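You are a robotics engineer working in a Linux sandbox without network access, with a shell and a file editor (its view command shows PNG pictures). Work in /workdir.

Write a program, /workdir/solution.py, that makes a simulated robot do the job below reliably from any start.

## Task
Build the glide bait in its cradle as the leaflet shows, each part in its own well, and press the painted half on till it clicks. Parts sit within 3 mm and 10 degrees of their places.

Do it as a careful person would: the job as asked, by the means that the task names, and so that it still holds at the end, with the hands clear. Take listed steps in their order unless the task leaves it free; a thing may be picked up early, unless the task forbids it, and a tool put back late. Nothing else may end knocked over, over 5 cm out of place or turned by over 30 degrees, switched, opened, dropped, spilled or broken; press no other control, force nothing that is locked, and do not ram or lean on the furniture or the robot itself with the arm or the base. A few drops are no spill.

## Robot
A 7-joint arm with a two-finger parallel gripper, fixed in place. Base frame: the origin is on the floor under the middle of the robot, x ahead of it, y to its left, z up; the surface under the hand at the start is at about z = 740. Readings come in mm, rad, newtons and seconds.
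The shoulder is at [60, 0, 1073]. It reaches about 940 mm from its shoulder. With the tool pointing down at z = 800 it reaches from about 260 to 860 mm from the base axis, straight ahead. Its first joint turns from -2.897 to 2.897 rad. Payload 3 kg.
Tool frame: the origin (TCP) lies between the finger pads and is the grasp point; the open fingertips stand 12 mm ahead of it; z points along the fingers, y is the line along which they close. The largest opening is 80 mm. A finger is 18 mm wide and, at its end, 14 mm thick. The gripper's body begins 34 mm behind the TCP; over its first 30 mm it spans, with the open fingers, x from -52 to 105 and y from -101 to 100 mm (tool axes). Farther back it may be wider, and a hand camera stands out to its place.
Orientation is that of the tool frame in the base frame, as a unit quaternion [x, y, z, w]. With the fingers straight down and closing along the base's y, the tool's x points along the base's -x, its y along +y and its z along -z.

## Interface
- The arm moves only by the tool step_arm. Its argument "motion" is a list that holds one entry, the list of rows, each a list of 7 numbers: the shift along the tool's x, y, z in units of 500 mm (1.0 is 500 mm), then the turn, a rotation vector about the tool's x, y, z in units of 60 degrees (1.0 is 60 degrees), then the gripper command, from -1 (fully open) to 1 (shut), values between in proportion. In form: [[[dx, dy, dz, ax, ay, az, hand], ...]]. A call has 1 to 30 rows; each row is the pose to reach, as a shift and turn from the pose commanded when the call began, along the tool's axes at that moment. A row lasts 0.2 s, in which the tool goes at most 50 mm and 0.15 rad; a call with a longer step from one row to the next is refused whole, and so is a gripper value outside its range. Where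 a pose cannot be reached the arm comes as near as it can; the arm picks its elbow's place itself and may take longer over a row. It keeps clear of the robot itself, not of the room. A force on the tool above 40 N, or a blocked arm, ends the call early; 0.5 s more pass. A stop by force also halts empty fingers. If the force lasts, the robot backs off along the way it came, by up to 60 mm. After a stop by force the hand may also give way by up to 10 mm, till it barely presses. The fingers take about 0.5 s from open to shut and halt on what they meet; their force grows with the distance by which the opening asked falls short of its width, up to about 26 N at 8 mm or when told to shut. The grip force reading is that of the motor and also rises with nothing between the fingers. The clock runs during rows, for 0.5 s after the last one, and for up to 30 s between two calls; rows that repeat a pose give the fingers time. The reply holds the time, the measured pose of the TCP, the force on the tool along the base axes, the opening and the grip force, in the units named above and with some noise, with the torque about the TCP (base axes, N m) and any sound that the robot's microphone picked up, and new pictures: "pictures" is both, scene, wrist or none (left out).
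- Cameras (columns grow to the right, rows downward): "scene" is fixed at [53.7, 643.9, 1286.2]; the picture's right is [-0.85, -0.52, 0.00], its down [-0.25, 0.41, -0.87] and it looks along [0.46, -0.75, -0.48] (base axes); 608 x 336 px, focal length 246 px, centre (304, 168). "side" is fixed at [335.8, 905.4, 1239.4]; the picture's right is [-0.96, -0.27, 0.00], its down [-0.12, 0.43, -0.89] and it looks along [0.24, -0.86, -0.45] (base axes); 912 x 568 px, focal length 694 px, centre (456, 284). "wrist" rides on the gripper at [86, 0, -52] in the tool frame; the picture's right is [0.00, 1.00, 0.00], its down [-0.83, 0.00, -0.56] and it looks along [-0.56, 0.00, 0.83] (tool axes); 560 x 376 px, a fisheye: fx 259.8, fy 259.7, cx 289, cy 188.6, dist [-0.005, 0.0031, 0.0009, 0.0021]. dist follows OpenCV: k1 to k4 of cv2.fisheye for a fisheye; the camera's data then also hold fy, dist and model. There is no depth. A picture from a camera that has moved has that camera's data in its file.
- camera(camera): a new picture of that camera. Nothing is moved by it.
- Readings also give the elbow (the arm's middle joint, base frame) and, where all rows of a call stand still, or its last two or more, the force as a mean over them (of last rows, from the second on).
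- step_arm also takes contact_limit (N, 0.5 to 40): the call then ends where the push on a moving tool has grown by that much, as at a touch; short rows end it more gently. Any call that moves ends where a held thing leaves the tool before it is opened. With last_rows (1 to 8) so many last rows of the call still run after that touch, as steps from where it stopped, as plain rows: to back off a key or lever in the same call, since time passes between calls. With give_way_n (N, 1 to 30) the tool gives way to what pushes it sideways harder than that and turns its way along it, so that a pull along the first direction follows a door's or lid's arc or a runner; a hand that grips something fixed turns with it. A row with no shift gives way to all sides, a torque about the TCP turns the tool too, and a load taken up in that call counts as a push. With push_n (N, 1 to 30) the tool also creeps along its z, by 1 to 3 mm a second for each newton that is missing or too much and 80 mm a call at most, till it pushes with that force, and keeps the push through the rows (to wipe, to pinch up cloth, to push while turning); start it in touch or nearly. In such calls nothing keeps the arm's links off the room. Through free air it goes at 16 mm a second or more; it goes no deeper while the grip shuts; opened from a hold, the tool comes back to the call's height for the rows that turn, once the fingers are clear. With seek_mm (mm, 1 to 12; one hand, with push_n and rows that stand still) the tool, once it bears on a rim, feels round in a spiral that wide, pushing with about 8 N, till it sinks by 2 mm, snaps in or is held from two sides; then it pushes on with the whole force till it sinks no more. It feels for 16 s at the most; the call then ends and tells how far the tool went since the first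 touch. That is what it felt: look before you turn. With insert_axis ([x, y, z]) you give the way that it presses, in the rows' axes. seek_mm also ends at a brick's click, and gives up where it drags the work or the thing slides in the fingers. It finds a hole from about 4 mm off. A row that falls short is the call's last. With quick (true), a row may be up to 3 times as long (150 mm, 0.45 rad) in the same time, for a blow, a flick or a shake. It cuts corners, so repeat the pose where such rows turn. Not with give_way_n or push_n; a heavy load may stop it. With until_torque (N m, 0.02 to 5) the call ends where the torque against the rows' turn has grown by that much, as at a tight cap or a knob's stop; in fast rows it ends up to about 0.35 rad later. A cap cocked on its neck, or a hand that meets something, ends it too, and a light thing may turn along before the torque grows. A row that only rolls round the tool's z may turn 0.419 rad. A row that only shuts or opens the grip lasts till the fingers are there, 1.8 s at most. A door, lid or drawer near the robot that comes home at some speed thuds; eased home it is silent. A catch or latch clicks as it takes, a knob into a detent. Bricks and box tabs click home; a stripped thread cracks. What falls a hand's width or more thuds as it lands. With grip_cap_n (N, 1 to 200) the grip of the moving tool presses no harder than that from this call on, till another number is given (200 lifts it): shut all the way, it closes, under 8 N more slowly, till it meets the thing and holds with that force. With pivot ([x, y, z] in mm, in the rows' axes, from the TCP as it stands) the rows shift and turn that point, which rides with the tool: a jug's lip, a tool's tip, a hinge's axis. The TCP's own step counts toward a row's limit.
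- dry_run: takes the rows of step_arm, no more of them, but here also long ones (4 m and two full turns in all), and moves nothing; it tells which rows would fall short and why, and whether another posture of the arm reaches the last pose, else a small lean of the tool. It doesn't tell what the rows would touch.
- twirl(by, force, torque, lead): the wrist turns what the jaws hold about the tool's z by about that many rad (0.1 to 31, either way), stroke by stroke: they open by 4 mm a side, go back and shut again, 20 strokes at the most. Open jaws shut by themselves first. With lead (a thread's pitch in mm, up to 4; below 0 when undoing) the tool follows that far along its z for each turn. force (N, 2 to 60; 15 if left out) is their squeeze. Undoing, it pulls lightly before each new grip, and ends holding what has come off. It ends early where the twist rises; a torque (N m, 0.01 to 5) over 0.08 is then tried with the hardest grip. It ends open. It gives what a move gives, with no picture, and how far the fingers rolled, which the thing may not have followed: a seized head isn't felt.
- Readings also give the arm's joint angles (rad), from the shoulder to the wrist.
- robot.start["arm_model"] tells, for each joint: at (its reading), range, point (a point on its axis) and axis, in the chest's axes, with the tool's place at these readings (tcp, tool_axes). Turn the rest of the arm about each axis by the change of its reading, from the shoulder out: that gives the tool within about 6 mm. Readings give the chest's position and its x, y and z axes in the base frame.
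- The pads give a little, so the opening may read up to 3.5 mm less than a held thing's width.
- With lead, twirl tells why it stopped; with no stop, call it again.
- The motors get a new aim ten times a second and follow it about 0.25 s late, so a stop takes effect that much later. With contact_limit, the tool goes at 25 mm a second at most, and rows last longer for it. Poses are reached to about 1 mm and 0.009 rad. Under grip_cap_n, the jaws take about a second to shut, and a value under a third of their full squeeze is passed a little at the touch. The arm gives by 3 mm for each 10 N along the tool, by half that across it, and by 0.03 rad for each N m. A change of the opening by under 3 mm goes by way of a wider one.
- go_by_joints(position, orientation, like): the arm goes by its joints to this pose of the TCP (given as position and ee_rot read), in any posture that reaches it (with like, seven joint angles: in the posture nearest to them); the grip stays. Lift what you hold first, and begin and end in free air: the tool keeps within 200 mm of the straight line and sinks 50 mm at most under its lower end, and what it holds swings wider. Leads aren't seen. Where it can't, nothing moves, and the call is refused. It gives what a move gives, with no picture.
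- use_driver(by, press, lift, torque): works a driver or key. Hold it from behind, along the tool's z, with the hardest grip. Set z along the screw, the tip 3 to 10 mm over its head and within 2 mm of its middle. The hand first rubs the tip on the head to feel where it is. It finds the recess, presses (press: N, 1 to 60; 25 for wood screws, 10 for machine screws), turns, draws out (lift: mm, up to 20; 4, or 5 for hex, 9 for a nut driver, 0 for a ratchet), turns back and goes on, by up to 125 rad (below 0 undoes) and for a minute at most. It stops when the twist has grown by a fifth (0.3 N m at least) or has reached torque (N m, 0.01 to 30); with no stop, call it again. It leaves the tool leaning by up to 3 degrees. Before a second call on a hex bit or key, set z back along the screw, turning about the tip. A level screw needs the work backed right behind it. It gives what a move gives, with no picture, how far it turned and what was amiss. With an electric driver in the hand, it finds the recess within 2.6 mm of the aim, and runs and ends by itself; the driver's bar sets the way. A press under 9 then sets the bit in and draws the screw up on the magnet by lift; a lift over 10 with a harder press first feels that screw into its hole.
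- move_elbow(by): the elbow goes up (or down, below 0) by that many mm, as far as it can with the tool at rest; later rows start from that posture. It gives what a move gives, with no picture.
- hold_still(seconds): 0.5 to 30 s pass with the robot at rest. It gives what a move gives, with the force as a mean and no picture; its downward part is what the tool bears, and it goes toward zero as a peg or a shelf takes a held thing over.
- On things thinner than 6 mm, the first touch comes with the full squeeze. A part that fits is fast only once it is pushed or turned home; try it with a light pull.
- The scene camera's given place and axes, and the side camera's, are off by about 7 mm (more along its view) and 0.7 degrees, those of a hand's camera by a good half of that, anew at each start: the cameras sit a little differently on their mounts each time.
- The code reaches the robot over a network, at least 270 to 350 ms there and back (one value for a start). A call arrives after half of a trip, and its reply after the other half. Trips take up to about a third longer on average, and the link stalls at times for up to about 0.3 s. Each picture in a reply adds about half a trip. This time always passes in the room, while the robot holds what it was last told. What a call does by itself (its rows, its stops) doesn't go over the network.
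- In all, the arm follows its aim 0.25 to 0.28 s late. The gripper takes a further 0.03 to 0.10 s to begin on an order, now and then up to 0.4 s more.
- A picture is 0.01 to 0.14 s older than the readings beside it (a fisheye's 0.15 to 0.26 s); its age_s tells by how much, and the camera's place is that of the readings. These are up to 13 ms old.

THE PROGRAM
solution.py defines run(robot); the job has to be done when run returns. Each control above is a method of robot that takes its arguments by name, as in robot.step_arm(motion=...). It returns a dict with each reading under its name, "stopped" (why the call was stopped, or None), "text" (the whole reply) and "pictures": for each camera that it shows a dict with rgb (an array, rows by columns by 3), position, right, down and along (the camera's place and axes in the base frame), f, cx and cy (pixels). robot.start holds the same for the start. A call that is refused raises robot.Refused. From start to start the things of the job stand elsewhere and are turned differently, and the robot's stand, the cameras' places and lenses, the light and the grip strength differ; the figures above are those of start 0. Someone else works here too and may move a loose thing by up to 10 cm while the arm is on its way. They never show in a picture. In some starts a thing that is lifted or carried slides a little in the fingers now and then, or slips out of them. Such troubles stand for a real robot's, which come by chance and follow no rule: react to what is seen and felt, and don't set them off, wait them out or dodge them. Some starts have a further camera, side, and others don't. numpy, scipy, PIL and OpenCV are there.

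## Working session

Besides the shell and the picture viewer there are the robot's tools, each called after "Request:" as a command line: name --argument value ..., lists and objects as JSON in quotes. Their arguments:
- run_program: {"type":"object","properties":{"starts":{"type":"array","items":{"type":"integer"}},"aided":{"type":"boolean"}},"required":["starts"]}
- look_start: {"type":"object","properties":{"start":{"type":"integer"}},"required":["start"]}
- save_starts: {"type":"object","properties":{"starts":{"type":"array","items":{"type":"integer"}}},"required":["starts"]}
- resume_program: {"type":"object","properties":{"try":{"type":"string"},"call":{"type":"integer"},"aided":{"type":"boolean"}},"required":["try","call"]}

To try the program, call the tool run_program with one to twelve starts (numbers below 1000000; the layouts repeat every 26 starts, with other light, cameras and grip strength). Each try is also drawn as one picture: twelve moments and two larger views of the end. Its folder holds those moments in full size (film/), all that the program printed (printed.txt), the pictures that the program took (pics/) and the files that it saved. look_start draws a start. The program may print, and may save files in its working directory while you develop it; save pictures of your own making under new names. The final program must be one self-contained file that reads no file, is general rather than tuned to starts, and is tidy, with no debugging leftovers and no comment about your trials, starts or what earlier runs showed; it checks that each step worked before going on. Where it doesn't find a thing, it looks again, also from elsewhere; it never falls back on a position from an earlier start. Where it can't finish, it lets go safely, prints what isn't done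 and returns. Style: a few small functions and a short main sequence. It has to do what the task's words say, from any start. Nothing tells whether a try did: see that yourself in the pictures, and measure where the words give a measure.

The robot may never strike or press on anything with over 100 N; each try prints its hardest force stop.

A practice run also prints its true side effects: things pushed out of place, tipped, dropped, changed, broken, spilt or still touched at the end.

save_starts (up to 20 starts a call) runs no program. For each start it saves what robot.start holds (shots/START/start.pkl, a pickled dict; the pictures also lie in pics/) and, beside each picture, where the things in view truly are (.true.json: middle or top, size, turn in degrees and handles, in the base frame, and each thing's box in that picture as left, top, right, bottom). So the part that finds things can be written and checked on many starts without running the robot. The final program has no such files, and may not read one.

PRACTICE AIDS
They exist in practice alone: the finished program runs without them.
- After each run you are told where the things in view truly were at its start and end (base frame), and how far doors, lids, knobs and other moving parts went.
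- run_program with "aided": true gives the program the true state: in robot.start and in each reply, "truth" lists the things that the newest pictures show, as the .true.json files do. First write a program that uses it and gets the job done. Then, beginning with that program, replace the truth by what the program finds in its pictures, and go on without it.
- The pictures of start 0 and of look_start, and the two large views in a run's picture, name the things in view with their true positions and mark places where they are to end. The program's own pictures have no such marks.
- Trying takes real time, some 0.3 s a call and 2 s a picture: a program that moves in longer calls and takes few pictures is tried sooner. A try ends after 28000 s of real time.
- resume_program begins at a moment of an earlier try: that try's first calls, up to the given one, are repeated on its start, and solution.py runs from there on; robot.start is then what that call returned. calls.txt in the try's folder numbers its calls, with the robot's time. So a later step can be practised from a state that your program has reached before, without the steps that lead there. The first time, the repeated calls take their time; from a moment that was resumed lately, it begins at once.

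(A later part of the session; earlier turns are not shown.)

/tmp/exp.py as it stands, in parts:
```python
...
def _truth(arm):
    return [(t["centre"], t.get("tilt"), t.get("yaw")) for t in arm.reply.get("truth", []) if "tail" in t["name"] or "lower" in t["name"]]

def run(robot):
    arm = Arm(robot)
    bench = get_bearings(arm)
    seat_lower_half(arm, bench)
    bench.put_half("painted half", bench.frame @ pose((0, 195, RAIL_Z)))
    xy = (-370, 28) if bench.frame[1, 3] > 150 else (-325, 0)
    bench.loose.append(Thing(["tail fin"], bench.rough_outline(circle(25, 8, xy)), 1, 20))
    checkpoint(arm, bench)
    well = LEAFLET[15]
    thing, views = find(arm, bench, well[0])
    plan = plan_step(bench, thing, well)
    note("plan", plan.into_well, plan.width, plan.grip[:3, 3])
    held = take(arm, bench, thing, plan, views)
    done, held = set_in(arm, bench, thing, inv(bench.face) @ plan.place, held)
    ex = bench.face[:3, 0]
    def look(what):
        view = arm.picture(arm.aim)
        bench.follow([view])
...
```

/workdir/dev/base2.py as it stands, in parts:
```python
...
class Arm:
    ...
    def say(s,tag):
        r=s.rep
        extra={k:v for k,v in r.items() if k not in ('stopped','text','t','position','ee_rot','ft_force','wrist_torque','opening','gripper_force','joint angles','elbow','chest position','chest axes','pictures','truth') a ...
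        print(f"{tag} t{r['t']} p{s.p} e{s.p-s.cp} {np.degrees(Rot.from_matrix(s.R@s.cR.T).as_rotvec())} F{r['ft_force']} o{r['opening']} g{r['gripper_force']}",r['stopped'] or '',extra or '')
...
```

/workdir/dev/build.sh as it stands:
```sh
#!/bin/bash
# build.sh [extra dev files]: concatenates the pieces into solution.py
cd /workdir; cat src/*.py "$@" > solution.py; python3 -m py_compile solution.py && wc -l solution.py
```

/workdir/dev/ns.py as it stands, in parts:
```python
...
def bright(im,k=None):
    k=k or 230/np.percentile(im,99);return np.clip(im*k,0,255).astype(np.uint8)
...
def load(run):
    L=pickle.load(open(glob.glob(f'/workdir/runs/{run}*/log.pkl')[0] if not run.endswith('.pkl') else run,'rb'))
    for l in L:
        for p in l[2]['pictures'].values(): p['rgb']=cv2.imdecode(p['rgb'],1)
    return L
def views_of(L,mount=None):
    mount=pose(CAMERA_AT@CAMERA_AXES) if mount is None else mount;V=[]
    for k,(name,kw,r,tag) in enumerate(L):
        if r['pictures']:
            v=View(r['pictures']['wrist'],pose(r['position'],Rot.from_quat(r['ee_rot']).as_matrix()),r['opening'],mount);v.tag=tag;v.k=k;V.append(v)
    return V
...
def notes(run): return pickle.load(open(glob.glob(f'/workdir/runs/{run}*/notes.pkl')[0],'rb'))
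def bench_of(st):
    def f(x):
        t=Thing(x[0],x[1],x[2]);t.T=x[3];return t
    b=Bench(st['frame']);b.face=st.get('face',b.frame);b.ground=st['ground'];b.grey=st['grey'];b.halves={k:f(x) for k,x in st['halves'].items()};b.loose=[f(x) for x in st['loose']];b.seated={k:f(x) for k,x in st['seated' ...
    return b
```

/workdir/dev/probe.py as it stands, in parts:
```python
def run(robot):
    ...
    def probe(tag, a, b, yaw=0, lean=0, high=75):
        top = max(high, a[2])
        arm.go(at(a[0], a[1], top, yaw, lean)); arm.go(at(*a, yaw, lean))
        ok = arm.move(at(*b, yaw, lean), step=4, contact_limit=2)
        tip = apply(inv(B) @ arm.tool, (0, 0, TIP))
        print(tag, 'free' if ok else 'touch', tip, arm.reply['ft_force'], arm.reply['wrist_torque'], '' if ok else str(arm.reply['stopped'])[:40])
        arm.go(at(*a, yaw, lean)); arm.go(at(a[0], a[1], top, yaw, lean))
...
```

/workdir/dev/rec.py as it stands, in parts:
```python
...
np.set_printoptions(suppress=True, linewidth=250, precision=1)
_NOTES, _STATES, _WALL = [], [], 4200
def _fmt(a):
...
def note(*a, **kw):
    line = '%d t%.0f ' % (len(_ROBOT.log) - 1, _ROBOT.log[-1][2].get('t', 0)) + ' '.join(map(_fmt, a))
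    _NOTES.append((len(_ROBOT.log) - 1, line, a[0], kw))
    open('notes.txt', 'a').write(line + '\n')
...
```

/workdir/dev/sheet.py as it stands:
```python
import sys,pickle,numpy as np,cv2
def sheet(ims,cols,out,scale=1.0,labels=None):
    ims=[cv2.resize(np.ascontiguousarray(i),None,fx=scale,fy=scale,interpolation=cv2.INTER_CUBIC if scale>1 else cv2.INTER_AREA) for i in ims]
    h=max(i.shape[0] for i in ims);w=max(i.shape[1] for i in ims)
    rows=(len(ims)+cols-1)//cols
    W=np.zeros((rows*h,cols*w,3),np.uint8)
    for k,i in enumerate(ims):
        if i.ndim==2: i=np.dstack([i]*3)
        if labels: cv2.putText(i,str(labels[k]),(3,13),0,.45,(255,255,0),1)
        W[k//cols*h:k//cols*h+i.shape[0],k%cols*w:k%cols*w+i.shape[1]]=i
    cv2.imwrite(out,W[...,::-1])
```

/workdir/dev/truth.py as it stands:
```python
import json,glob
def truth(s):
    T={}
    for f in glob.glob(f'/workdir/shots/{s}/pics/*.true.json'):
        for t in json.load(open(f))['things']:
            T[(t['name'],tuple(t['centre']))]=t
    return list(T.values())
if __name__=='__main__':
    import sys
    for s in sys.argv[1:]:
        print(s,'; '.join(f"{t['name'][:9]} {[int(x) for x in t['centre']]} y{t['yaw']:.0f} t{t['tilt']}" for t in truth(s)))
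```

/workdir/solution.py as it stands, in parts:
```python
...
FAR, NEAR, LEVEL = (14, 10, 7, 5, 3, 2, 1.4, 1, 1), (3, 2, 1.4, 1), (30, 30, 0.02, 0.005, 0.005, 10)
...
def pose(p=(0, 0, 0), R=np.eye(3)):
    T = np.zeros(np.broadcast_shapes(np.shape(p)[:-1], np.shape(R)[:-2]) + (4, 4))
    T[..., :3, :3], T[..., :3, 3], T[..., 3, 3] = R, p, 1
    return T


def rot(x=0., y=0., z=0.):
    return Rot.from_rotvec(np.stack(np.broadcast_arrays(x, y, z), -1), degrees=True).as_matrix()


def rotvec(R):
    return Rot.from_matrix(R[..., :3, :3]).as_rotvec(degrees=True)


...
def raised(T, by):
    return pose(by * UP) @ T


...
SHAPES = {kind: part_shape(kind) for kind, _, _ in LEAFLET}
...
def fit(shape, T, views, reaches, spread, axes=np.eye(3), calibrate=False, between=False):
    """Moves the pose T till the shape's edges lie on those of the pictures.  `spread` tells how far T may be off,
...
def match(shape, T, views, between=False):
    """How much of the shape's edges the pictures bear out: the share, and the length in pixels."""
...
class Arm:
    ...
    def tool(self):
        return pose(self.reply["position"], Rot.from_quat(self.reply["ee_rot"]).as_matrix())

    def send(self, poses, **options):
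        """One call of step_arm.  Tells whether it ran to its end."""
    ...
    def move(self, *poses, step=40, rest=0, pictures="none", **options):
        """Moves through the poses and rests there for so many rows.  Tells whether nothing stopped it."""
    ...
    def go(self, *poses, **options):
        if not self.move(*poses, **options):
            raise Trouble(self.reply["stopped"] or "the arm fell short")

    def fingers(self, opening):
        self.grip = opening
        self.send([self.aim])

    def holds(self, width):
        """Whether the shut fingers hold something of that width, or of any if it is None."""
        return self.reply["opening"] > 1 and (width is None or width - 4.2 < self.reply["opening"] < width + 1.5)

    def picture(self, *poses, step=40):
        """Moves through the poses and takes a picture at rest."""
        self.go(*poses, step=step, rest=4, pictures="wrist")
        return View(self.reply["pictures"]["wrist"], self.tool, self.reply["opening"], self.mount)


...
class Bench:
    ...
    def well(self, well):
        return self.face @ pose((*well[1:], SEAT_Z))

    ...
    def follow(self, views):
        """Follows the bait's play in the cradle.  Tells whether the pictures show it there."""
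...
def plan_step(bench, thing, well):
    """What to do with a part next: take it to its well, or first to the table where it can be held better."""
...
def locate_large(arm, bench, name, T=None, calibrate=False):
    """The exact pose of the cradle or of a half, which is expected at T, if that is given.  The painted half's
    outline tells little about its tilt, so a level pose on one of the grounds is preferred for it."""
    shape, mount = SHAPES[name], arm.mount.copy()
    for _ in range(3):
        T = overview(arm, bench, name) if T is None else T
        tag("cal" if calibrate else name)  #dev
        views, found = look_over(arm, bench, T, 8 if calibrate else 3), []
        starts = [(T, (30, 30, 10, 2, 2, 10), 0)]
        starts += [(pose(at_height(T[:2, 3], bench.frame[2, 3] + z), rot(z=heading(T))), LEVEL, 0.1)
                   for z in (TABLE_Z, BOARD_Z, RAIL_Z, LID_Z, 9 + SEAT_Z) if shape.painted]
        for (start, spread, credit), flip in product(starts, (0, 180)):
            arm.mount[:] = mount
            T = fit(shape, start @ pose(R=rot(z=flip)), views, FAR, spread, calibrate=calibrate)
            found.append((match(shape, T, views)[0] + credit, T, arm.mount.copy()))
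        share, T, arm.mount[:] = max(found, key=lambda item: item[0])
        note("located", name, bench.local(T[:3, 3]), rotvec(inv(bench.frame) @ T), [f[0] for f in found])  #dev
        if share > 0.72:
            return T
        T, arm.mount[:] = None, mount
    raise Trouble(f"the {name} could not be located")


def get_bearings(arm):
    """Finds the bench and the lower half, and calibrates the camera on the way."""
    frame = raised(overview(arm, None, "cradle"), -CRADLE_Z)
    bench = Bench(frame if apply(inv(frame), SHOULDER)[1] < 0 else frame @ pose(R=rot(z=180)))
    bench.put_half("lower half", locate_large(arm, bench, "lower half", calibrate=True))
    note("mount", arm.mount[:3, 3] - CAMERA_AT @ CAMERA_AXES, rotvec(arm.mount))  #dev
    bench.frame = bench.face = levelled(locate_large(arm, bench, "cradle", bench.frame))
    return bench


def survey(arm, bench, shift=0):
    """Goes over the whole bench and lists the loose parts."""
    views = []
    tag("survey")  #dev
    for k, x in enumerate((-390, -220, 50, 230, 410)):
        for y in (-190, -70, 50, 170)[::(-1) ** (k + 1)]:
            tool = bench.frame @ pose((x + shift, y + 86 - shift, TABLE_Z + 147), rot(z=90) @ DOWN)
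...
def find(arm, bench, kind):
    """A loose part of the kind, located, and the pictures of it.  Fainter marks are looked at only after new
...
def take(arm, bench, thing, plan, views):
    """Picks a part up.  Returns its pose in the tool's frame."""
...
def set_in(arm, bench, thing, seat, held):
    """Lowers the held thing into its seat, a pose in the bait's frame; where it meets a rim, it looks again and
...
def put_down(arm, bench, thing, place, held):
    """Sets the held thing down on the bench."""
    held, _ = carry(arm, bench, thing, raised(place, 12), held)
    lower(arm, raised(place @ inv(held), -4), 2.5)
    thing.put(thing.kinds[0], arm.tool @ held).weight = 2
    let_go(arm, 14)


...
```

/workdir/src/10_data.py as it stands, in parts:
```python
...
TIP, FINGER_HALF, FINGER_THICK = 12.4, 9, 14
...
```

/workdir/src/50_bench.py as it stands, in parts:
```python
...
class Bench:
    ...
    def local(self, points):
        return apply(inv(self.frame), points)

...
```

```bash
cd /workdir; for r in 15 0; do echo == $r; grep -A200 "plan" runs/019_start$r/notes.txt | sed 's/  */ /g' | cut -c1-170; done
```

```text
== 15
29 t105 plan False 12 [ -0. -0. -13.4]
31 t140 hover [0.04 0.03 0.12] (0.83 537.66)
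32 t142 approach False [-0.68 0.86 -0.17] (0.00 -0.30 -0.20)
33 t144 closed 11.10 12 (0.20 -0.10 0.70)
36 t152 in hand [0.25 0.08 0.65] [ 0.45 -0.92 -0.26] 0.85 0.80 0.93 11.10
36 t152 face [0. 0. 0.] 0.00 (0.00 0.00)
38 t157 lowered [ 0.31 0.63 -0.11] (-1.20 0.20 1.70) False
38 t157 TRIAL 0 0
40 t161 face [0. 0. 0.] 0.00 (0.00 0.00)
40 t161 LOOK held [0. 0. 0.] [0. 0. 0.] 0.00 (((558.00 199.00 771.00) 0 -90.00) ((411.00 257.00 749.00) 11 -70.00))
43 t168 face [0. 0. 0.] 0.00 (0.00 0.00)
43 t168 LOOK free [0. 0. 0.] [0. 0. 0.] 0.00 (((558.00 199.00 771.00) 0 -90.00) ((411.00 257.00 745.00) 7 -70.00))
45 t172 closed 0.00 (-0.10 0.00 1.50)
== 0
29 t108 plan True 12 [ 0. 0. 15.4]
31 t137 hover [0.6 0.1 2.3] (0.83 494.88)
32 t140 approach False [ 0.4 -0.2 1.1] (0.60 0.40 0.20)
33 t141 closed 10.90 12 (0.10 -0.70 0.00)
35 t148 in hand [-1.4 0. 0.9] [ 0.4 2.8 -1.2] 2.55 0.78 0.88 10.90
35 t148 face [ 0.04 0.58 -0. ] -0.01 (0.93 1102.96)
37 t153 lowered [-0.75 -0.2 0.05] (-0.20 1.70 2.20) False
37 t153 TRIAL 0 0
39 t156 face [ 0.33 -0.19 0. ] 0.15 (0.98 500.87)
39 t156 LOOK held [0.33 0.02 0.24] [ 1.7 1.3 -0.1] 0.74 (((558.00 48.00 771.00) 0 -90.00) ((554.00 -95.00 780.00) 2 -89.00))
42 t164 face [ 0.33 0.09 -0. ] 0.19 (0.97 585.13)
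42 t164 LOOK free [ 0.4 -0.3 5.9] [0.2 9.7 0.5] 0.80 (((558.00 48.00 771.00) 0 -90.00) ((554.00 -95.00 780.00) 9 -89.00))
44 t168 closed 11.20 (-0.70 2.30 0.80)
44 t168 TRIAL -1 0
54 t183 pushed [99.7 -5.8 16.9] [98.4 -4.8 16.8] (0.20 -2.20 -0.20)
56 t186 face [-0.4 -4.6 0. ] 1.91 (0.71 477.82)
56 t186 LOOK held [ 1.5 -0.1 6.2] [-0.7 9.1 -2.1] 0.48 (((557.00 59.00 775.00) 2 -90.00) ((554.00 -84.00 779.00) 1 -90.00))
59 t194 face [-1.4 -5. 0. ] 2.27 (0.65 534.86)
59 t194 LOOK free [ 2.3 -0.1 6. ] [0.1 7.7 0.3] 0.40 (((557.00 59.00 775.00) 2 -90.00) ((554.00 -84.00 779.00) 1 -90.00))
61 t198 closed 10.90 (0.20 0.10 0.20)
61 t198 TRIAL 1 0
71 t212 pushed [108.7 -5.1 15.7] [108.4 -4.8 14.9] (-1.20 1.60 1.60)
73 t216 face [ 0.3 -0.8 0. ] 0.53 (0.95 478.93)
73 t216 LOOK held [-0.12 -0.02 0.15] [ 0.2 1.1 -0.1] 0.79 (((557.00 48.00 771.00) 0 -90.00) ((554.00 -95.00 780.00) 1 -90.00))
76 t224 face [ 0.22 -0.61 0. ] 0.27 (0.96 538.34)
76 t224 LOOK free [ 0.3 -0.1 4.9] [0.3 8.2 0.5] 0.81 (((557.00 48.00 771.00) 0 -90.00) ((554.00 -95.00 780.00) 8 -90.00))
78 t227 closed 11.30 (-0.30 0.50 0.70)
78 t227 TRIAL -1 0
87 t241 pushed [100.3 -5.7 15.4] [99.4 -4.8 15.7] (0.60 -2.80 -0.50)
89 t244 face [-1.4 -3.2 0. ] 1.66 (0.76 464.75)
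89 t244 LOOK held [-1.2 0.1 -0.7] [-0.5 -0.1 -2.6] 0.45 (((557.00 56.00 773.00) 2 -90.00) ((554.00 -86.00 779.00) 1 -90.00))
92 t252 face [-2.4 -2.4 0. ] 1.51 (0.75 513.15)
92 t252 LOOK free [-2. -0. 3.3] [-1.1 6.6 -2.5] 0.54 (((557.00 55.00 773.00) 1 -90.00) ((554.00 -88.00 779.00) 1 -90.00))
94 t256 closed 11.20 (-0.30 -0.30 -0.80)
94 t256 TRIAL 0 0
96 t259 face [-3.6 -2.7 0. ] 1.78 (0.78 459.73)
96 t259 LOOK held [-2.9 0.1 -0.4] [-1. 2.4 -3.3] 0.69 (((557.00 56.00 773.00) 2 -90.00) ((554.00 -87.00 779.00) 0 -90.00))
99 t267 face [-6.3 -2.2 0. ] 1.52 (0.88 503.12)
99 t267 LOOK free [-1. 0.1 0. ] [ 0.4 2.2 -1.5] 0.75 (((557.00 55.00 773.00) 1 -90.00) ((554.00 -88.00 779.00) 1 -90.00))
101 t270 closed 11.30 (0.70 -0.90 0.80)
101 t270 TRIAL 1 10
111 t285 pushed [108.6 -4.7 14.7] [109.4 -4.8 13.8] (0.40 2.80 2.90)
113 t290 forced (-0.70 2.10 9.40) None
116 t295 face [-3.5 -1.2 0. ] 1.17 (0.88 438.13)
116 t295 LOOK held [2.9 0.2 0.7] [ 0.2 1.3 -0.5] 0.79 (((557.00 48.00 772.00) 1 -90.00) ((555.00 -95.00 779.00) 1 -90.00))
119 t302 face [-1.3 -0.3 0. ] 0.41 (0.93 460.87)
119 t302 LOOK free [-0.19 -0.06 0.54] [0.4 2.1 0.2] 0.74 (((557.00 49.00 771.00) 0 -90.00) ((555.00 -94.00 780.00) 2 -89.00))
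121 t306 closed 11.40 (-0.80 1.70 2.10)
121 t306 TRIAL 1 25
122 t307 pushed [108.9 -4.8 14. ] [110.4 -4.8 15.1] (1.00 3.90 2.70)
124 t312 forced (-3.40 5.20 23.70) None
127 t317 face [-1.1 -1.2 0. ] 0.98 (0.93 416.94)
127 t317 LOOK held [0.92 0.02 0.32] [-0.8 1.7 -0.8] 0.77 (((558.00 48.00 773.00) 1 -90.00) ((554.00 -95.00 779.00) 2 -90.00))
130 t326 face [ 0.23 -0.02 0. ] 0.32 (0.92 442.16)
130 t326 LOOK free [-0.5 0.02 0.07] [0.5 0.7 1.6] 0.73 (((558.00 48.00 771.00) 0 -90.00) ((556.00 -95.00 780.00) 1 -88.00))
132 t329 closed 11.40 (-0.40 3.20 4.00)
132 t329 TRIAL -1 0
142 t344 pushed [101. -4.5 13.8] [100.4 -4.8 14.1] (0.90 -2.60 3.50)
144 t347 face [-0.8 -2. 0. ] 1.54 (0.76 467.32)
144 t347 LOOK held [ 0.6 -0.1 5.8] [-0.3 10.3 -5.7] 0.51 (((558.00 55.00 773.00) 1 -90.00) ((556.00 -87.00 779.00) 1 -89.00))
147 t355 face [-3.2 -1.5 0. ] 1.46 (0.80 529.12)
147 t355 LOOK free [-2.3 0.1 0.3] [ 0.6 2.2 -1.5] 0.76 (((558.00 53.00 773.00) 1 -90.00) ((555.00 -90.00 779.00) 1 -90.00))
149 t359 closed 11.20 (0.10 -0.30 0.80)
149 t359 TRIAL 1 0
159 t374 pushed [108.8 -4.7 14.5] [110.4 -4.8 13.8] (0.60 2.50 3.60)
161 t377 face [-0.22 0.07 0. ] 0.73 (0.90 459.80)
161 t377 LOOK held [0.14 0.21 0.48] [0.59 0.6 0.17] 0.76 (((558.00 48.00 771.00) 0 -89.00) ((556.00 -96.00 780.00) 0 -90.00))
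164 t385 face [ 0.32 -0.06 0. ] 0.54 (0.97 499.71)
164 t385 LOOK free [-0.64 0.02 -0.01] [0.54 0.71 0.39] 0.80 (((558.00 48.00 771.00) 0 -89.00) ((556.00 -95.00 780.00) 1 -89.00))
166 t388 closed 11.30 (0.40 4.60 0.70)
166 t388 TRIAL -1 0
171 t396 pushed [105.7 -5.3 14.8] [105.4 -4.8 14.6] (0.40 -2.60 -0.40)
173 t399 face [-2. -0.6 0. ] 1.07 (0.95 459.04)
173 t399 LOOK held [-0.93 -0.02 -0.14] [-0.1 1.2 -0.9] 0.76 (((558.00 51.00 772.00) 1 -89.00) ((555.00 -92.00 779.00) 1 -90.00))
176 t407 face [-1.1 -0.1 0. ] 0.63 (0.97 544.05)
176 t407 LOOK free [0. 0. 3.8] [0.2 6.1 0. ] 0.73 (((558.00 49.00 771.00) 0 -89.00) ((555.00 -94.00 780.00) 5 -89.00))
178 t410 closed 11.30 (-0.10 -1.10 0.10)
```

```bash
cd /workdir && cat > /tmp/a4.py <<'E'
exec(open('/workdir/dev/ns.py').read())
L=load('019_start0');N,S=notes('019_start0');b=bench_of(S[0]);V={v.k:v for v in views_of(L,S[0]['mount'])}
ims=[]
for n in N:
    if n[2]=='LOOK' and 'free' in n[1]:
        r=L[n[0]][2];tr=[t for t in r['truth'] if 'tail' in t['name']][0]
        print(n[0],b.local(r['position'])-(0,0,TIP),r['ft_force'],tr['tilt'],tr['size'])
        im=bright(V[n[0]].rgb)
        ims.append(cv2.resize(im[150:300,90:350],None,fx=2,fy=2,interpolation=cv2.INTER_CUBIC))
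ims+=[ims[0]*0]*2
cv2.imwrite('/tmp/o.png',np.vstack([np.hstack(ims[k:k+3]) for k in(0,3,6,9)])[...,::-1])
print(tr)
E
python3 /tmp/a4.py
```

```text
42 [108.53  -5.49   6.16] [0.6, -0.7, 0.5] 9 [83.0, 48.0, 18.0]
59 [97.83 -5.4   5.06] [0.2, -0.2, -0.1] 1 [83.0, 48.0, 18.0]
76 [108.73  -5.19   5.76] [0.0, -0.2, 0.5] 8 [83.0, 48.0, 18.0]
92 [99.73 -5.3   3.46] [-0.5, 0.4, 0.0] 1 [83.0, 48.0, 18.0]
99 [99.93 -5.1   3.86] [0.6, 0.2, -0.3] 1 [83.0, 48.0, 18.0]
119 [109.63  -4.29   3.26] [-0.4, 0.9, -0.2] 2 [83.0, 48.0, 18.0]
130 [110.43  -5.19   2.06] [-0.1, 0.1, -0.3] 1 [83.0, 48.0, 18.0]
147 [100.13  -5.3    3.66] [0.6, 1.5, -0.3] 1 [83.0, 48.0, 18.0]
164 [110.13  -4.69   4.56] [-0.2, -0.1, 0.0] 1 [83.0, 48.0, 18.0]
176 [105.03  -4.79   4.86] [-0.6, 0.0, 0.3] 5 [83.0, 48.0, 18.0]
{'name': 'orange tail fin', 'centre': [555.0, -94.0, 780.0], 'size': [83.0, 48.0, 18.0], 'yaw': -89.0, 'tilt': 5, 'foot_top_z': [767.0, 793.0]}
```

View /tmp/o.png

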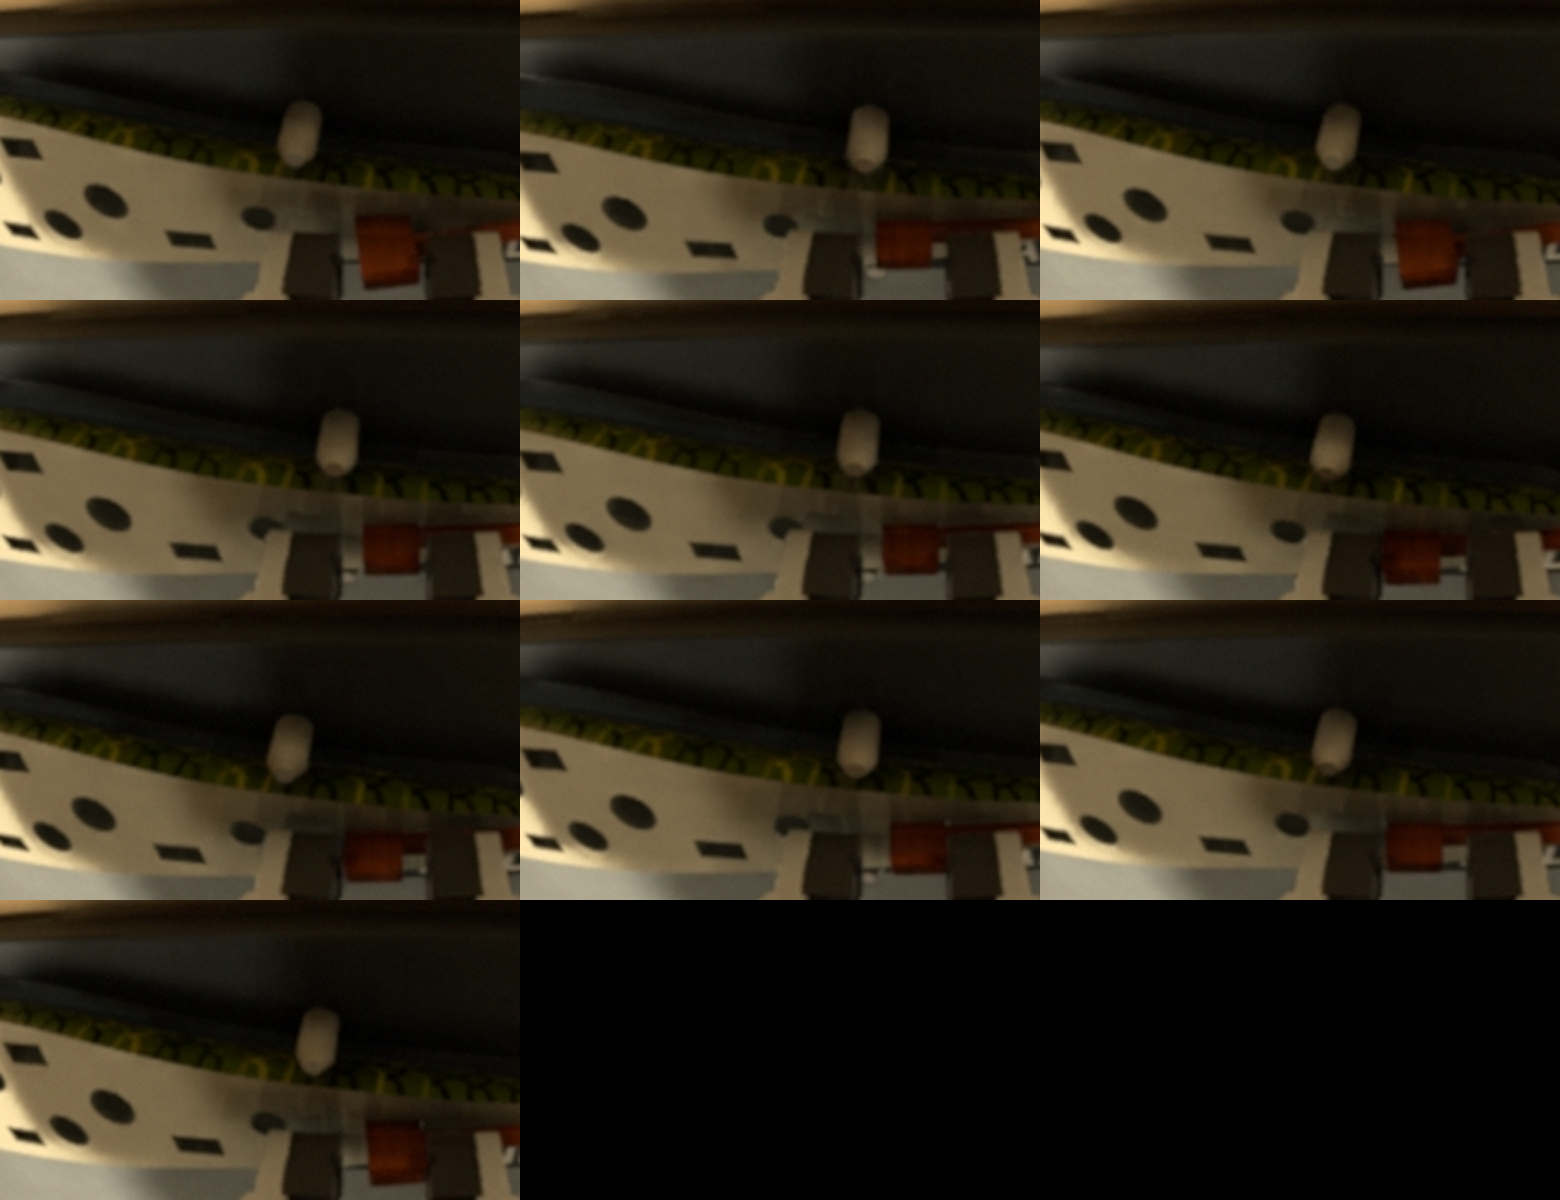

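```bash
cd /workdir && python3 - <<'E'
s=open('/tmp/exp.py').read()
a=s.index("    thing, views = find(arm, bench, well[0])")
s=s[:a]+'''    for _ in range(3):
        thing, views = find(arm, bench, well[0])
        plan = plan_step(bench, thing, well)
        note("plan", plan.into_well, plan.width, plan.grip[:3, 3])
        held = take(arm, bench, thing, plan, views)
        if plan.into_well: break
        put_down(arm, bench, thing, plan.place, held)
    done, held = set_in(arm, bench, thing, inv(bench.face) @ plan.place, held)
    ex = bench.face[:3, 0]
    home = arm.aim
    home = raised(home, TIP + 2.8 - bench.local(home[:3, 3])[2])
    def look(what):
        view = arm.picture(arm.aim)
        bench.follow([view]); bench.follow([view])
        place = bench.well(well)
        starts = [place @ pose((38, 0, 0)) @ pose(R=rot(y=a)) @ pose((-38, 0, 0)) for a in (0, 2, 4, 6, 8, 10, 12)]
        found = [fit(SHAPES[well[0]], T, [view], NEAR[1:], (1, 0.3, 1, 1, 2, 2), between=True) for T in starts]
        T = max(found, key=lambda T: match(SHAPES[well[0]], T, [view], True)[0])
        note("LOOK", what, "half", bench.local(bench.face[:3, 3]), "fin", (inv(place) @ T)[:3, 3], rotvec(inv(place) @ T), match(SHAPES[well[0]], T, [view], True)[0], _truth(arm))
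    for bias in (-1, -2, 0, -3, -1.5, -4, -0.6, -2, -1, -3):
        arm.go(pose(0.5 * ex) @ home, step=1, rest=3)
        arm.go(pose(bias * ex) @ home, step=0.5, rest=4)
        note("TRIAL", bias, bench.local(arm.tool[:3, 3]), arm.reply["ft_force"])
        arm.fingers(20)
        arm.go(raised(arm.aim, 11), step=0.7, rest=5)
        look("free")
        arm.send([arm.aim] * 30); arm.send([arm.aim] * 30)
        look("later")
        arm.go(raised(home, 11))
        arm.move(home, step=0.7, contact_limit=3)
        note("down", bench.local(arm.tool[:3, 3]), arm.reply["ft_force"])
        if arm.reply["stopped"] and (arm.tool - home)[2, 3] > 2: break
        arm.fingers(0)
        if not arm.holds(12): break
'''
open('/tmp/exp.py','w').write(s)
E
dev/build.sh /tmp/exp.py dev/rec.py; sed -i 's/_WALL = \[\], \[\], 4200/_WALL = [], [], 800/' solution.py
```

```text
1604 solution.py
```

Request:
run_program --starts '[15,0]' --aided true

```text
start 15: the program ran to its end; ended at 556 s after 159 calls; force stops 0; side effects: glide tail fin is still touched; picture: runs/020_start15/film.png
truly, at the start (base frame, mm): lower bait half middle [661.0, 199.0, 765.0], turned -90.0 degrees; grey lead weight middle [623.0, -231.0, 749.0], turned -154.0 degrees; grey lead weight middle [642.0, -77.0, 758.0], turned -41.0 degrees; grey lead weight middle [727.0, -131.0, 758.0], turned 145.0 degrees; grey lead weight middle [786.0, -143.0, 758.0], turned 103.0 degrees; brass rattle middle [614.0, -149.0, 758.0], turned 144.0 degrees; brass rattle middle [607.0, -111.0, 758.0], turned 114.0 degrees; brass rattle middle [628.0, -185.0, 749.0], turned -7.0 degrees; blue dowel middle [662.0, 22.0, 758.0], turned -110.0 degrees; blue dowel middle [578.0, -10.0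, 758.0], turned -39.0 degrees; short hook hanger middle [525.0, -92.0, 754.0], turned 65.0 degrees; short hook hanger middle [630.0, -304.0, 749.0], turned 157.0 degrees; long line tie middle [767.0, 2.0, 758.0], turned 73.0 degrees; green back fin middle [521.0, 425.0, 754.0], turned 163.0 degrees; yellow back fin middle [589.0, 412.0, 754.0], turned -83.0 degrees; red belly fin middle [768.0, 381.0, 754.0], turned -101.0 degrees
truly, at the end (base frame, mm): lower bait half middle [557.0, 199.0, 771.0], turned -90.0 degrees; grey lead weight middle [623.0, -231.0, 749.0], turned -154.0 degrees; grey lead weight middle [642.0, -77.0, 758.0], turned -41.0 degrees; grey lead weight middle [727.0, -131.0, 758.0], turned 145.0 degrees; grey lead weight middle [786.0, -143.0, 758.0], turned 103.0 degrees; brass rattle middle [614.0, -149.0, 758.0], turned 144.0 degrees; brass rattle middle [607.0, -111.0, 758.0], turned 113.0 degrees; brass rattle middle [628.0, -185.0, 749.0], turned -7.0 degrees; blue dowel middle [662.0, 22.0, 758.0], turned -110.0 degrees; blue dowel middle [578.0, -10.0, 758.0], turned -40.0 degrees; short hook hanger middle [525.0, -92.0, 754.0], turned 65.0 degrees; short hook hanger middle [630.0, -304.0, 749.0], turned 157.0 degrees; long line tie middle [767.0, 2.0, 758.0], turned 73.0 degrees; green back fin middle [521.0, 425.0, 754.0], turned 163.0 degrees; yellow back fin middle [589.0, 412.0, 754.0], turned -83.0 degrees; red belly fin middle [768.0, 381.0, 754.0], turned -101.0 degrees
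calls 159 pictures 49 cpu 101 wall 490 sim 555.5

start 0: the program ran to its end; ended at 565 s after 158 calls; force stops 0; side effects: glide tail fin is still touched; picture: runs/020_start0/film.png
truly, at the start (base frame, mm): lower bait half middle [661.0, 49.0, 765.0], turned -90.0 degrees; grey lead weight middle [492.0, -214.0, 746.0], turned -91.0 degrees; grey lead weight middle [688.0, -318.0, 758.0], turned 177.0 degrees; grey lead weight middle [671.0, -151.0, 758.0], turned 145.0 degrees; grey lead weight middle [648.0, -239.0, 758.0], turned -127.0 degrees; brass rattle middle [604.0, -284.0, 758.0], turned 156.0 degrees; brass rattle middle [739.0, -327.0, 749.0], turned 147.0 degrees; brass rattle middle [615.0, -328.0, 749.0], turned -90.0 degrees; blue dowel middle [800.0, -151.0, 749.0], turned -116.0 degrees; blue dowel middle [610.0, -174.0, 758.0], turned -76.0 degrees; short hook hanger middle [796.0, -185.0, 750.0], turned 66.0 degrees; short hook hanger middle [577.0, -204.0, 754.0], turned 57.0 degrees; long line tie middle [497.0, -365.0, 749.0], turned 53.0 degrees; green back fin middle [616.0, 447.0, 745.0], turned 125.0 degrees; yellow back fin middle [721.0, 440.0, 747.0], turned 47.0 degrees; red belly fin middle [659.0, 325.0, 754.0], turned -71.0 degrees
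truly, at the end (base frame, mm): lower bait half middle [558.0, 49.0, 771.0], turned -89.0 degrees; grey lead weight middle [492.0, -214.0, 746.0], turned -91.0 degrees; grey lead weight middle [688.0, -318.0, 758.0], turned 177.0 degrees; grey lead weight middle [671.0, -151.0, 758.0], turned 145.0 degrees; grey lead weight middle [648.0, -239.0, 758.0], turned -127.0 degrees; brass rattle middle [604.0, -284.0, 758.0], turned 156.0 degrees; brass rattle middle [739.0, -327.0, 749.0], turned 147.0 degrees; brass rattle middle [615.0, -328.0, 749.0], turned -90.0 degrees; blue dowel middle [800.0, -151.0, 749.0], turned -116.0 degrees; blue dowel middle [610.0, -174.0, 758.0], turned -76.0 degrees; short hook hanger middle [796.0, -185.0, 750.0], turned 66.0 degrees; short hook hanger middle [577.0, -204.0, 754.0], turned 57.0 degrees; long line tie middle [497.0, -365.0, 749.0], turned 53.0 degrees; green back fin middle [616.0, 447.0, 745.0], turned 125.0 degrees; yellow back fin middle [721.0, 440.0, 747.0], turned 48.0 degrees; red belly fin middle [659.0, 325.0, 754.0], turned -71.0 degrees
calls 158 pictures 49 cpu 82 wall 464 sim 564.8
```

```bash
cd /workdir; for r in 15 0; do echo == $r; grep -E "plan|LOOK|TRIAL|down" runs/020_start$r/notes.txt | sed 's/  */ /g' | cut -c1-190; done
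```

```text
== 15
29 t109 plan False 12 [ -0. -0. -13.4]
41 t170 plan True 12 [ 0. 0. 15.4]
51 t198 TRIAL -1 [107.6 -4.4 15. ] (0.80 -0.50 0.10)
54 t206 LOOK free half [-0.59 -0.13 0.01] fin [-0.38 0.03 0.41] [0. 1.1 0.1] 0.78 (((558.00 199.00 771.00) 0 -90.00))
57 t222 LOOK later half [-0.49 -0.14 0.01] fin [-0.41 0.03 0.4 ] [0.2 1.1 0.1] 0.77 (((558.00 199.00 771.00) 0 -90.00))
59 t228 down [108.1 -4.3 14.6] (-0.20 -0.80 0.60)
62 t234 TRIAL -2 [106.5 -4. 14.8] (0.40 -0.90 1.80)
65 t242 LOOK free half [-0.98 0.19 0.02] fin [-0.36 0.01 0.63] [-0.2 1.1 0.1] 0.76 (((558.00 199.00 771.00) 0 -90.00))
68 t259 LOOK later half [-0.97 0.19 0.02] fin [-0.37 0.01 0.45] [-0.22 0.94 0.12] 0.75 (((558.00 199.00 771.00) 0 -90.00))
70 t264 down [107.7 -4.1 14.7] (-0.20 0.00 -0.70)
73 t269 TRIAL 0 [107.8 -4.2 14.6] (0.30 -0.60 2.60)
76 t278 LOOK free half [-0.87 -0.15 0.02] fin [-0.47 0.03 0.3 ] [-0.18 0.96 0.18] 0.79 (((558.00 199.00 771.00) 0 -90.00))
79 t294 LOOK later half [-0.86 -0.15 0.03] fin [-0.45 -0.1 0.62] [-0.1 1.2 0.2] 0.77 (((558.00 199.00 771.00) 0 -90.00))
81 t300 down [108.6 -4.4 14.8] (0.00 0.50 0.30)
84 t306 TRIAL -3 [105.3 -3.8 14.7] (0.40 -2.10 -0.40)
87 t315 LOOK free half [-1.5 -0.2 0. ] fin [0.1 0.1 6.8] [-0.3 11. -0.9] 0.87 (((558.00 200.00 771.00) 0 -89.00))
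90 t331 LOOK later half [-1.5 -0.2 0. ] fin [ 0.1 -0. 7. ] [-0.3 11.1 -0.8] 0.87 (((558.00 200.00 771.00) 0 -89.00))
92 t337 down [107.8 -4.2 15. ] (-0.90 0.60 -0.30)
95 t343 TRIAL -1.50 [106.4 -4.3 14.8] (0.20 -0.20 0.40)
98 t351 LOOK free half [-1.7 -0.3 0. ] fin [-0.1 -0.1 3.2] [-0.2 5.1 -0.2] 0.78 (((558.00 200.00 771.00) 0 -89.00))
101 t367 LOOK later half [-1.7 -0.3 0. ] fin [-0.1 -0.1 3.2] [-0.1 5.1 -0.2] 0.78 (((558.00 200.00 771.00) 0 -89.00))
103 t373 down [108.3 -3.9 15.8] (-0.80 -0.10 -1.30)
106 t380 TRIAL -4 [104.5 -3.9 15.1] (-0.40 -2.90 0.00)
109 t388 LOOK free half [-3.7 0.6 0.1] fin [0. 0. 1.5] [-0.2 4. 0.6] 0.75 (((558.00 202.00 772.00) 1 -89.00))
112 t404 LOOK later half [-3.7 0.6 0.1] fin [ 0.1 -0. 1.6] [0. 4.1 0.7] 0.74 (((558.00 202.00 772.00) 1 -89.00))
114 t410 down [108. -4. 14.5] (0.00 -0.50 -0.90)
117 t416 TRIAL -0.60 [107.9 -3.6 14.9] (0.00 -2.20 -1.00)
120 t424 LOOK free half [-0.74 -0.13 0.07] fin [-0.42 -0.18 0.96] [-0.2 1.6 0.3] 0.77 (((558.00 199.00 771.00) 0 -90.00))
123 t440 LOOK later half [-0.82 -0.12 0.07] fin [-0.4 -0.2 1. ] [-0.1 1.6 0.3] 0.77 (((558.00 199.00 771.00) 0 -90.00))
125 t446 down [107.8 -4.1 14.8] (-0.50 0.50 0.00)
128 t452 TRIAL -2 [105.8 -4.1 14.7] (-0.70 -2.40 0.10)
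131 t460 LOOK free half [-1.7 -0.3 0.1] fin [-0.3 -0.1 1.3] [-0.1 2.5 -0.3] 0.78 (((558.00 200.00 771.00) 0 -90.00))
134 t476 LOOK later half [-1.7 -0.3 0.1] fin [-0.3 -0.1 1.5] [-0.1 2.6 -0.3] 0.76 (((558.00 200.00 771.00) 0 -90.00))
136 t482 down [108.1 -4.1 15. ] (0.20 0.00 0.70)
139 t487 TRIAL -1 [107.7 -4.2 15. ] (-1.10 0.30 0.00)
142 t496 LOOK free half [-0.52 -0.54 0.08] fin [-0.44 -0.23 0.85] [-0.2 1.3 -0.1] 0.78 (((557.00 199.00 771.00) 0 -90.00))
145 t512 LOOK later half [-0.5 -0.53 0.09] fin [-0.43 -0.23 0.83] [-0.1 1.3 -0.1] 0.77 (((557.00 199.00 771.00) 0 -90.00))
147 t518 down [108.2 -4. 14.6] (-0.70 0.20 2.30)
150 t524 TRIAL -3 [105.3 -4.6 15. ] (-0.10 -3.20 0.00)
153 t532 LOOK free half [-1.7 -0.5 0.1] fin [-0.31 -0.22 0.81] [-0. 1.4 -0.1] 0.75 (((557.00 200.00 771.00) 0 -90.00))
156 t548 LOOK later half [-1.7 -0.5 0.1] fin [-0.33 -0.16 0.42] [-0.2 1.1 -0.1] 0.76 (((557.00 200.00 771.00) 0 -90.00))
158 t554 down [108.6 -4.3 15. ] (0.20 0.30 -0.20)
== 0
29 t111 plan False 12 [ 0. 0. -13.4]
40 t168 plan True 12 [ 0. 0. 15.4]
50 t201 TRIAL -1 [106.8 -4.3 16.3] (-1.20 -0.80 3.10)
53 t209 LOOK free half [-0.73 -0.25 0.01] fin [1. 0.2 6.9] [-0.3 11.5 -0.3] 0.83 (((558.00 50.00 771.00) 0 -90.00))
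56 t226 LOOK later half [-0.77 -0.25 0.01] fin [1.1 0.1 7.1] [-0.3 11.6 -0.3] 0.83 (((558.00 50.00 771.00) 0 -90.00))
58 t232 down [108.9 -4.9 15. ] (0.20 -0.60 -0.20)
61 t238 TRIAL -2 [107.2 -5.3 15. ] (-0.30 -1.30 0.20)
64 t246 LOOK free half [-0.97 -0.44 0.01] fin [-0.5 0.1 0.72] [-0.2 1.7 0.1] 0.72 (((558.00 50.00 771.00) 0 -90.00))
67 t263 LOOK later half [-0.96 -0.44 0.02] fin [-0.46 0.09 0.75] [-0.2 1.8 0.1] 0.72 (((558.00 50.00 771.00) 0 -90.00))
69 t269 down [108.4 -6. 16. ] (-0.10 -1.40 -0.30)
72 t274 TRIAL 0 [108.2 -6. 16.1] (0.30 -0.60 -0.60)
75 t282 LOOK free half [ 0.17 -0.75 0.02] fin [-0.41 0.04 0.33] [-0.4 1.2 -0.6] 0.77 (((558.00 49.00 771.00) 0 -90.00))
78 t299 LOOK later half [ 0.16 -0.67 0.03] fin [-0.4 0.05 0.35] [-0.4 1.2 -0.6] 0.75 (((558.00 49.00 771.00) 0 -90.00))
80 t305 down [108.2 -4.2 15.5] (-0.10 -0.10 1.20)
83 t311 TRIAL -3 [106. -5.5 15.7] (-0.60 -2.40 0.40)
86 t319 LOOK free half [-1.1 -1.3 0. ] fin [-0.2 0.1 1.7] [-0.2 3.6 -0.4] 0.75 (((558.00 50.00 771.00) 0 -90.00))
89 t336 LOOK later half [-1.1 -1.3 0. ] fin [-0.2 0.1 1.2] [-0.3 3.2 -0.3] 0.73 (((558.00 50.00 771.00) 0 -90.00))
91 t342 down [108.2 -5. 15.7] (-0.50 0.50 0.20)
94 t348 TRIAL -1.50 [107.2 -5.2 15.3] (0.50 -2.50 0.60)
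97 t356 LOOK free half [-0.7 -1.5 0. ] fin [0.8 0. 7. ] [-0.1 11.4 -0.1] 0.84 (((557.00 50.00 771.00) 0 -90.00))
100 t372 LOOK later half [-0.7 -1.5 0. ] fin [0.8 0. 7. ] [ 0. 11.5 0. ] 0.84 (((557.00 50.00 771.00) 0 -90.00))
102 t379 down [108.5 -5.3 14.9] (-0.30 0.10 0.40)
105 t385 TRIAL -4 [104. -5.3 15.4] (-0.50 -0.50 -0.90)
108 t394 LOOK free half [-4.4 -0.4 0. ] fin [0.18 0.13 0.78] [-0.4 2.8 1.3] 0.72 (((557.00 53.00 772.00) 1 -90.00))
111 t411 LOOK later half [-4.4 -0.4 0.1] fin [0.2 0. 1.2] [-0.1 3.2 1.3] 0.72 (((557.00 53.00 772.00) 1 -90.00))
113 t417 down [108.5 -5.9 16.2] (-0.50 -0.50 0.20)
116 t422 TRIAL -0.60 [108. -4.9 16.3] (-0.20 0.20 0.30)
119 t431 LOOK free half [ 0.5 -1.4 0.1] fin [-0.6 0.1 1. ] [-0.3 2.3 -0. ] 0.74 (((557.00 49.00 771.00) 0 -90.00))
122 t447 LOOK later half [ 0.5 -1.4 0.1] fin [-0.6 0.1 1. ] [-0.3 2.3 0. ] 0.72 (((557.00 49.00 771.00) 0 -90.00))
124 t453 down [108.5 -5.3 15.3] (-0.80 -0.30 -0.40)
127 t459 TRIAL -2 [106.2 -4.9 15.2] (0.80 -1.60 -0.50)
130 t467 LOOK free half [-1. -1.3 0.1] fin [0.6 0. 7.1] [ 0. 11.6 -0.4] 0.83 (((558.00 50.00 771.00) 0 -90.00))
133 t483 LOOK later half [-1.1 -1.2 0.1] fin [0.6 0. 7.1] [ 0. 11.5 -0.5] 0.83 (((558.00 50.00 771.00) 0 -90.00))
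135 t489 down [107.9 -5.1 15.1] (0.40 -0.10 -0.50)
138 t495 TRIAL -1 [107.9 -5.1 15.1] (0.30 0.20 -0.40)
141 t504 LOOK free half [ 0.09 -0.87 0.07] fin [-0.55 0.01 -0. ] [-0.2 1.1 -0.4] 0.73 (((558.00 49.00 771.00) 0 -89.00))
144 t520 LOOK later half [ 0.05 -0.87 0.07] fin [-0.46 0.01 0.06] [-0.2 1.2 -0.4] 0.74 (((558.00 49.00 771.00) 0 -89.00))
146 t527 down [108.2 -5.2 15.2] (0.60 -0.30 0.00)
149 t533 TRIAL -3 [105.9 -5.2 15.2] (-0.40 -2.60 -0.50)
152 t541 LOOK free half [-0.83 -0.88 0.07] fin [-0.58 0.11 0.77] [-0.1 2. -0.1] 0.74 (((558.00 50.00 771.00) 0 -90.00))
155 t558 LOOK later half [-0.83 -0.89 0.07] fin [-0.6 0.1 1.1] [-0.1 2.2 -0.3] 0.73 (((558.00 50.00 771.00) 0 -90.00))
157 t564 down [108.6 -5.3 15.4] (0.50 0.60 0.30)
```

```bash
cd /workdir && cat > /tmp/a5.py <<'E'
exec(open('/workdir/dev/ns.py').read())
import collections,re
L=load('016_start15')
for k in (187,188,189): print(k,{a:b for a,b in L[k][1].items() if a!='motion'},repr(L[k][2].get('heard')),'\n',L[k][2]['text'],'\n')
C=collections.Counter()
for f in glob.glob('/workdir/runs/01[3-9]*/log.pkl')+glob.glob('/workdir/runs/02*/log.pkl'):
    for l in pickle.load(open(f,'rb')):
        r=l[2]
        if r.get('stopped'): C[re.sub(r'[\d.]+','#',r['stopped'])]+=1
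        if r.get('heard'): C['HEARD '+str(r['heard'])]+=1
        for line in r.get('text','').splitlines():
            key=line.split(':')[0]
            if key not in ('t','position','ee_rot','ft_force','mean force','wrist_torque','opening','gripper_force','joint angles','elbow','chest position','chest axes','heard') and 'joints allow' not in key and not line.startswith('stopped'): C['TXT '+re.sub(r'-?[\d.]+','#',line)[:200]]+=1
for k,v in C.most_common(): print(v,k)
E
python3 /tmp/a5.py
```

```text
187 {'pictures': 'none', 'contact_limit': 3} 'snap' 
 t: 656.5
position: [558.5, 217.1, 809.5]
ee_rot: [-0.004, 1.0, 0.002, -0.001]
ft_force: [0.4, 0.0, -0.2]
wrist_torque: [-0.01, -0.01, -0.01]
opening: 0.0
gripper_force: 19.6
joint angles: [0.508, 0.445, -0.089, 2.234, 0.093, 0.466, 0.337]
elbow: [249.3, 97.4, 1326.4]
joints allow a turn about the tool's z of: [2.443, -4.712]
chest position: [-0.1, 0.1, 1072.9]
chest axes: [[1.0, 0.0, 0.0], [0.0, 1.0, 0.0], [0.0, 0.0, 1.0]]
heard: snap
stopped in row 9: the force on the tool changed by as much as was asked; the commanded pose now lies on the row's line, as far along as the tool got 

188 {'push_n': 30} None 
 t: 660.4
position: [559.5, 216.2, 807.4]
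ee_rot: [-0.003, 1.0, 0.001, 0.001]
ft_force: [-10.0, -5.5, 31.9]
mean force: [-8.39, -5.97, 27.09]
wrist_torque: [-0.16, 0.24, 0.03]
opening: 0.0
gripper_force: 19.9
joint angles: [0.506, 0.454, -0.091, 2.229, 0.093, 0.461, 0.337]
elbow: [246.5, 95.0, 1320.2]
joints allow a turn about the tool's z of: [2.443, -4.712]
chest position: [-0.9, -0.2, 1072.9]
chest axes: [[1.0, 0.0, 0.0008], [0.0, 1.0, 0.0003], [-0.0008, -0.0003, 1.0]] 

189 {'pictures': 'none'} None 
 t: 661.8
position: [556.9, 217.1, 827.6]
ee_rot: [-0.003, 1.0, 0.002, -0.001]
ft_force: [0.9, 0.5, -0.9]
mean force: [-0.3, 0.13, 0.59]
wrist_torque: [-0.06, -0.01, 0.0]
opening: 0.0
gripper_force: 19.7
joint angles: [0.511, 0.4, -0.094, 2.246, 0.084, 0.499, 0.346]
elbow: [236.9, 91.9, 1331.0]
joints allow a turn about the tool's z of: [2.269, -4.712]
chest position: [0.1, -0.1, 1073.1]
chest axes: [[1.0, 0.0, 0.0], [0.0, 1.0, 0.0], [0.0, 0.0, 1.0]] 

88 stopped in row #: the force on the tool changed by as much as was asked; the commanded pose now lies on the row's line, as far along as the tool got
47 TXT stops so far: #, the hardest at # N
32 stopped in row #: it sank and bears again, or is held from two sides; the commanded pose is now the measured one
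32 TXT the tool went since the first touch: [#, #, #]
1 HEARD snap
```

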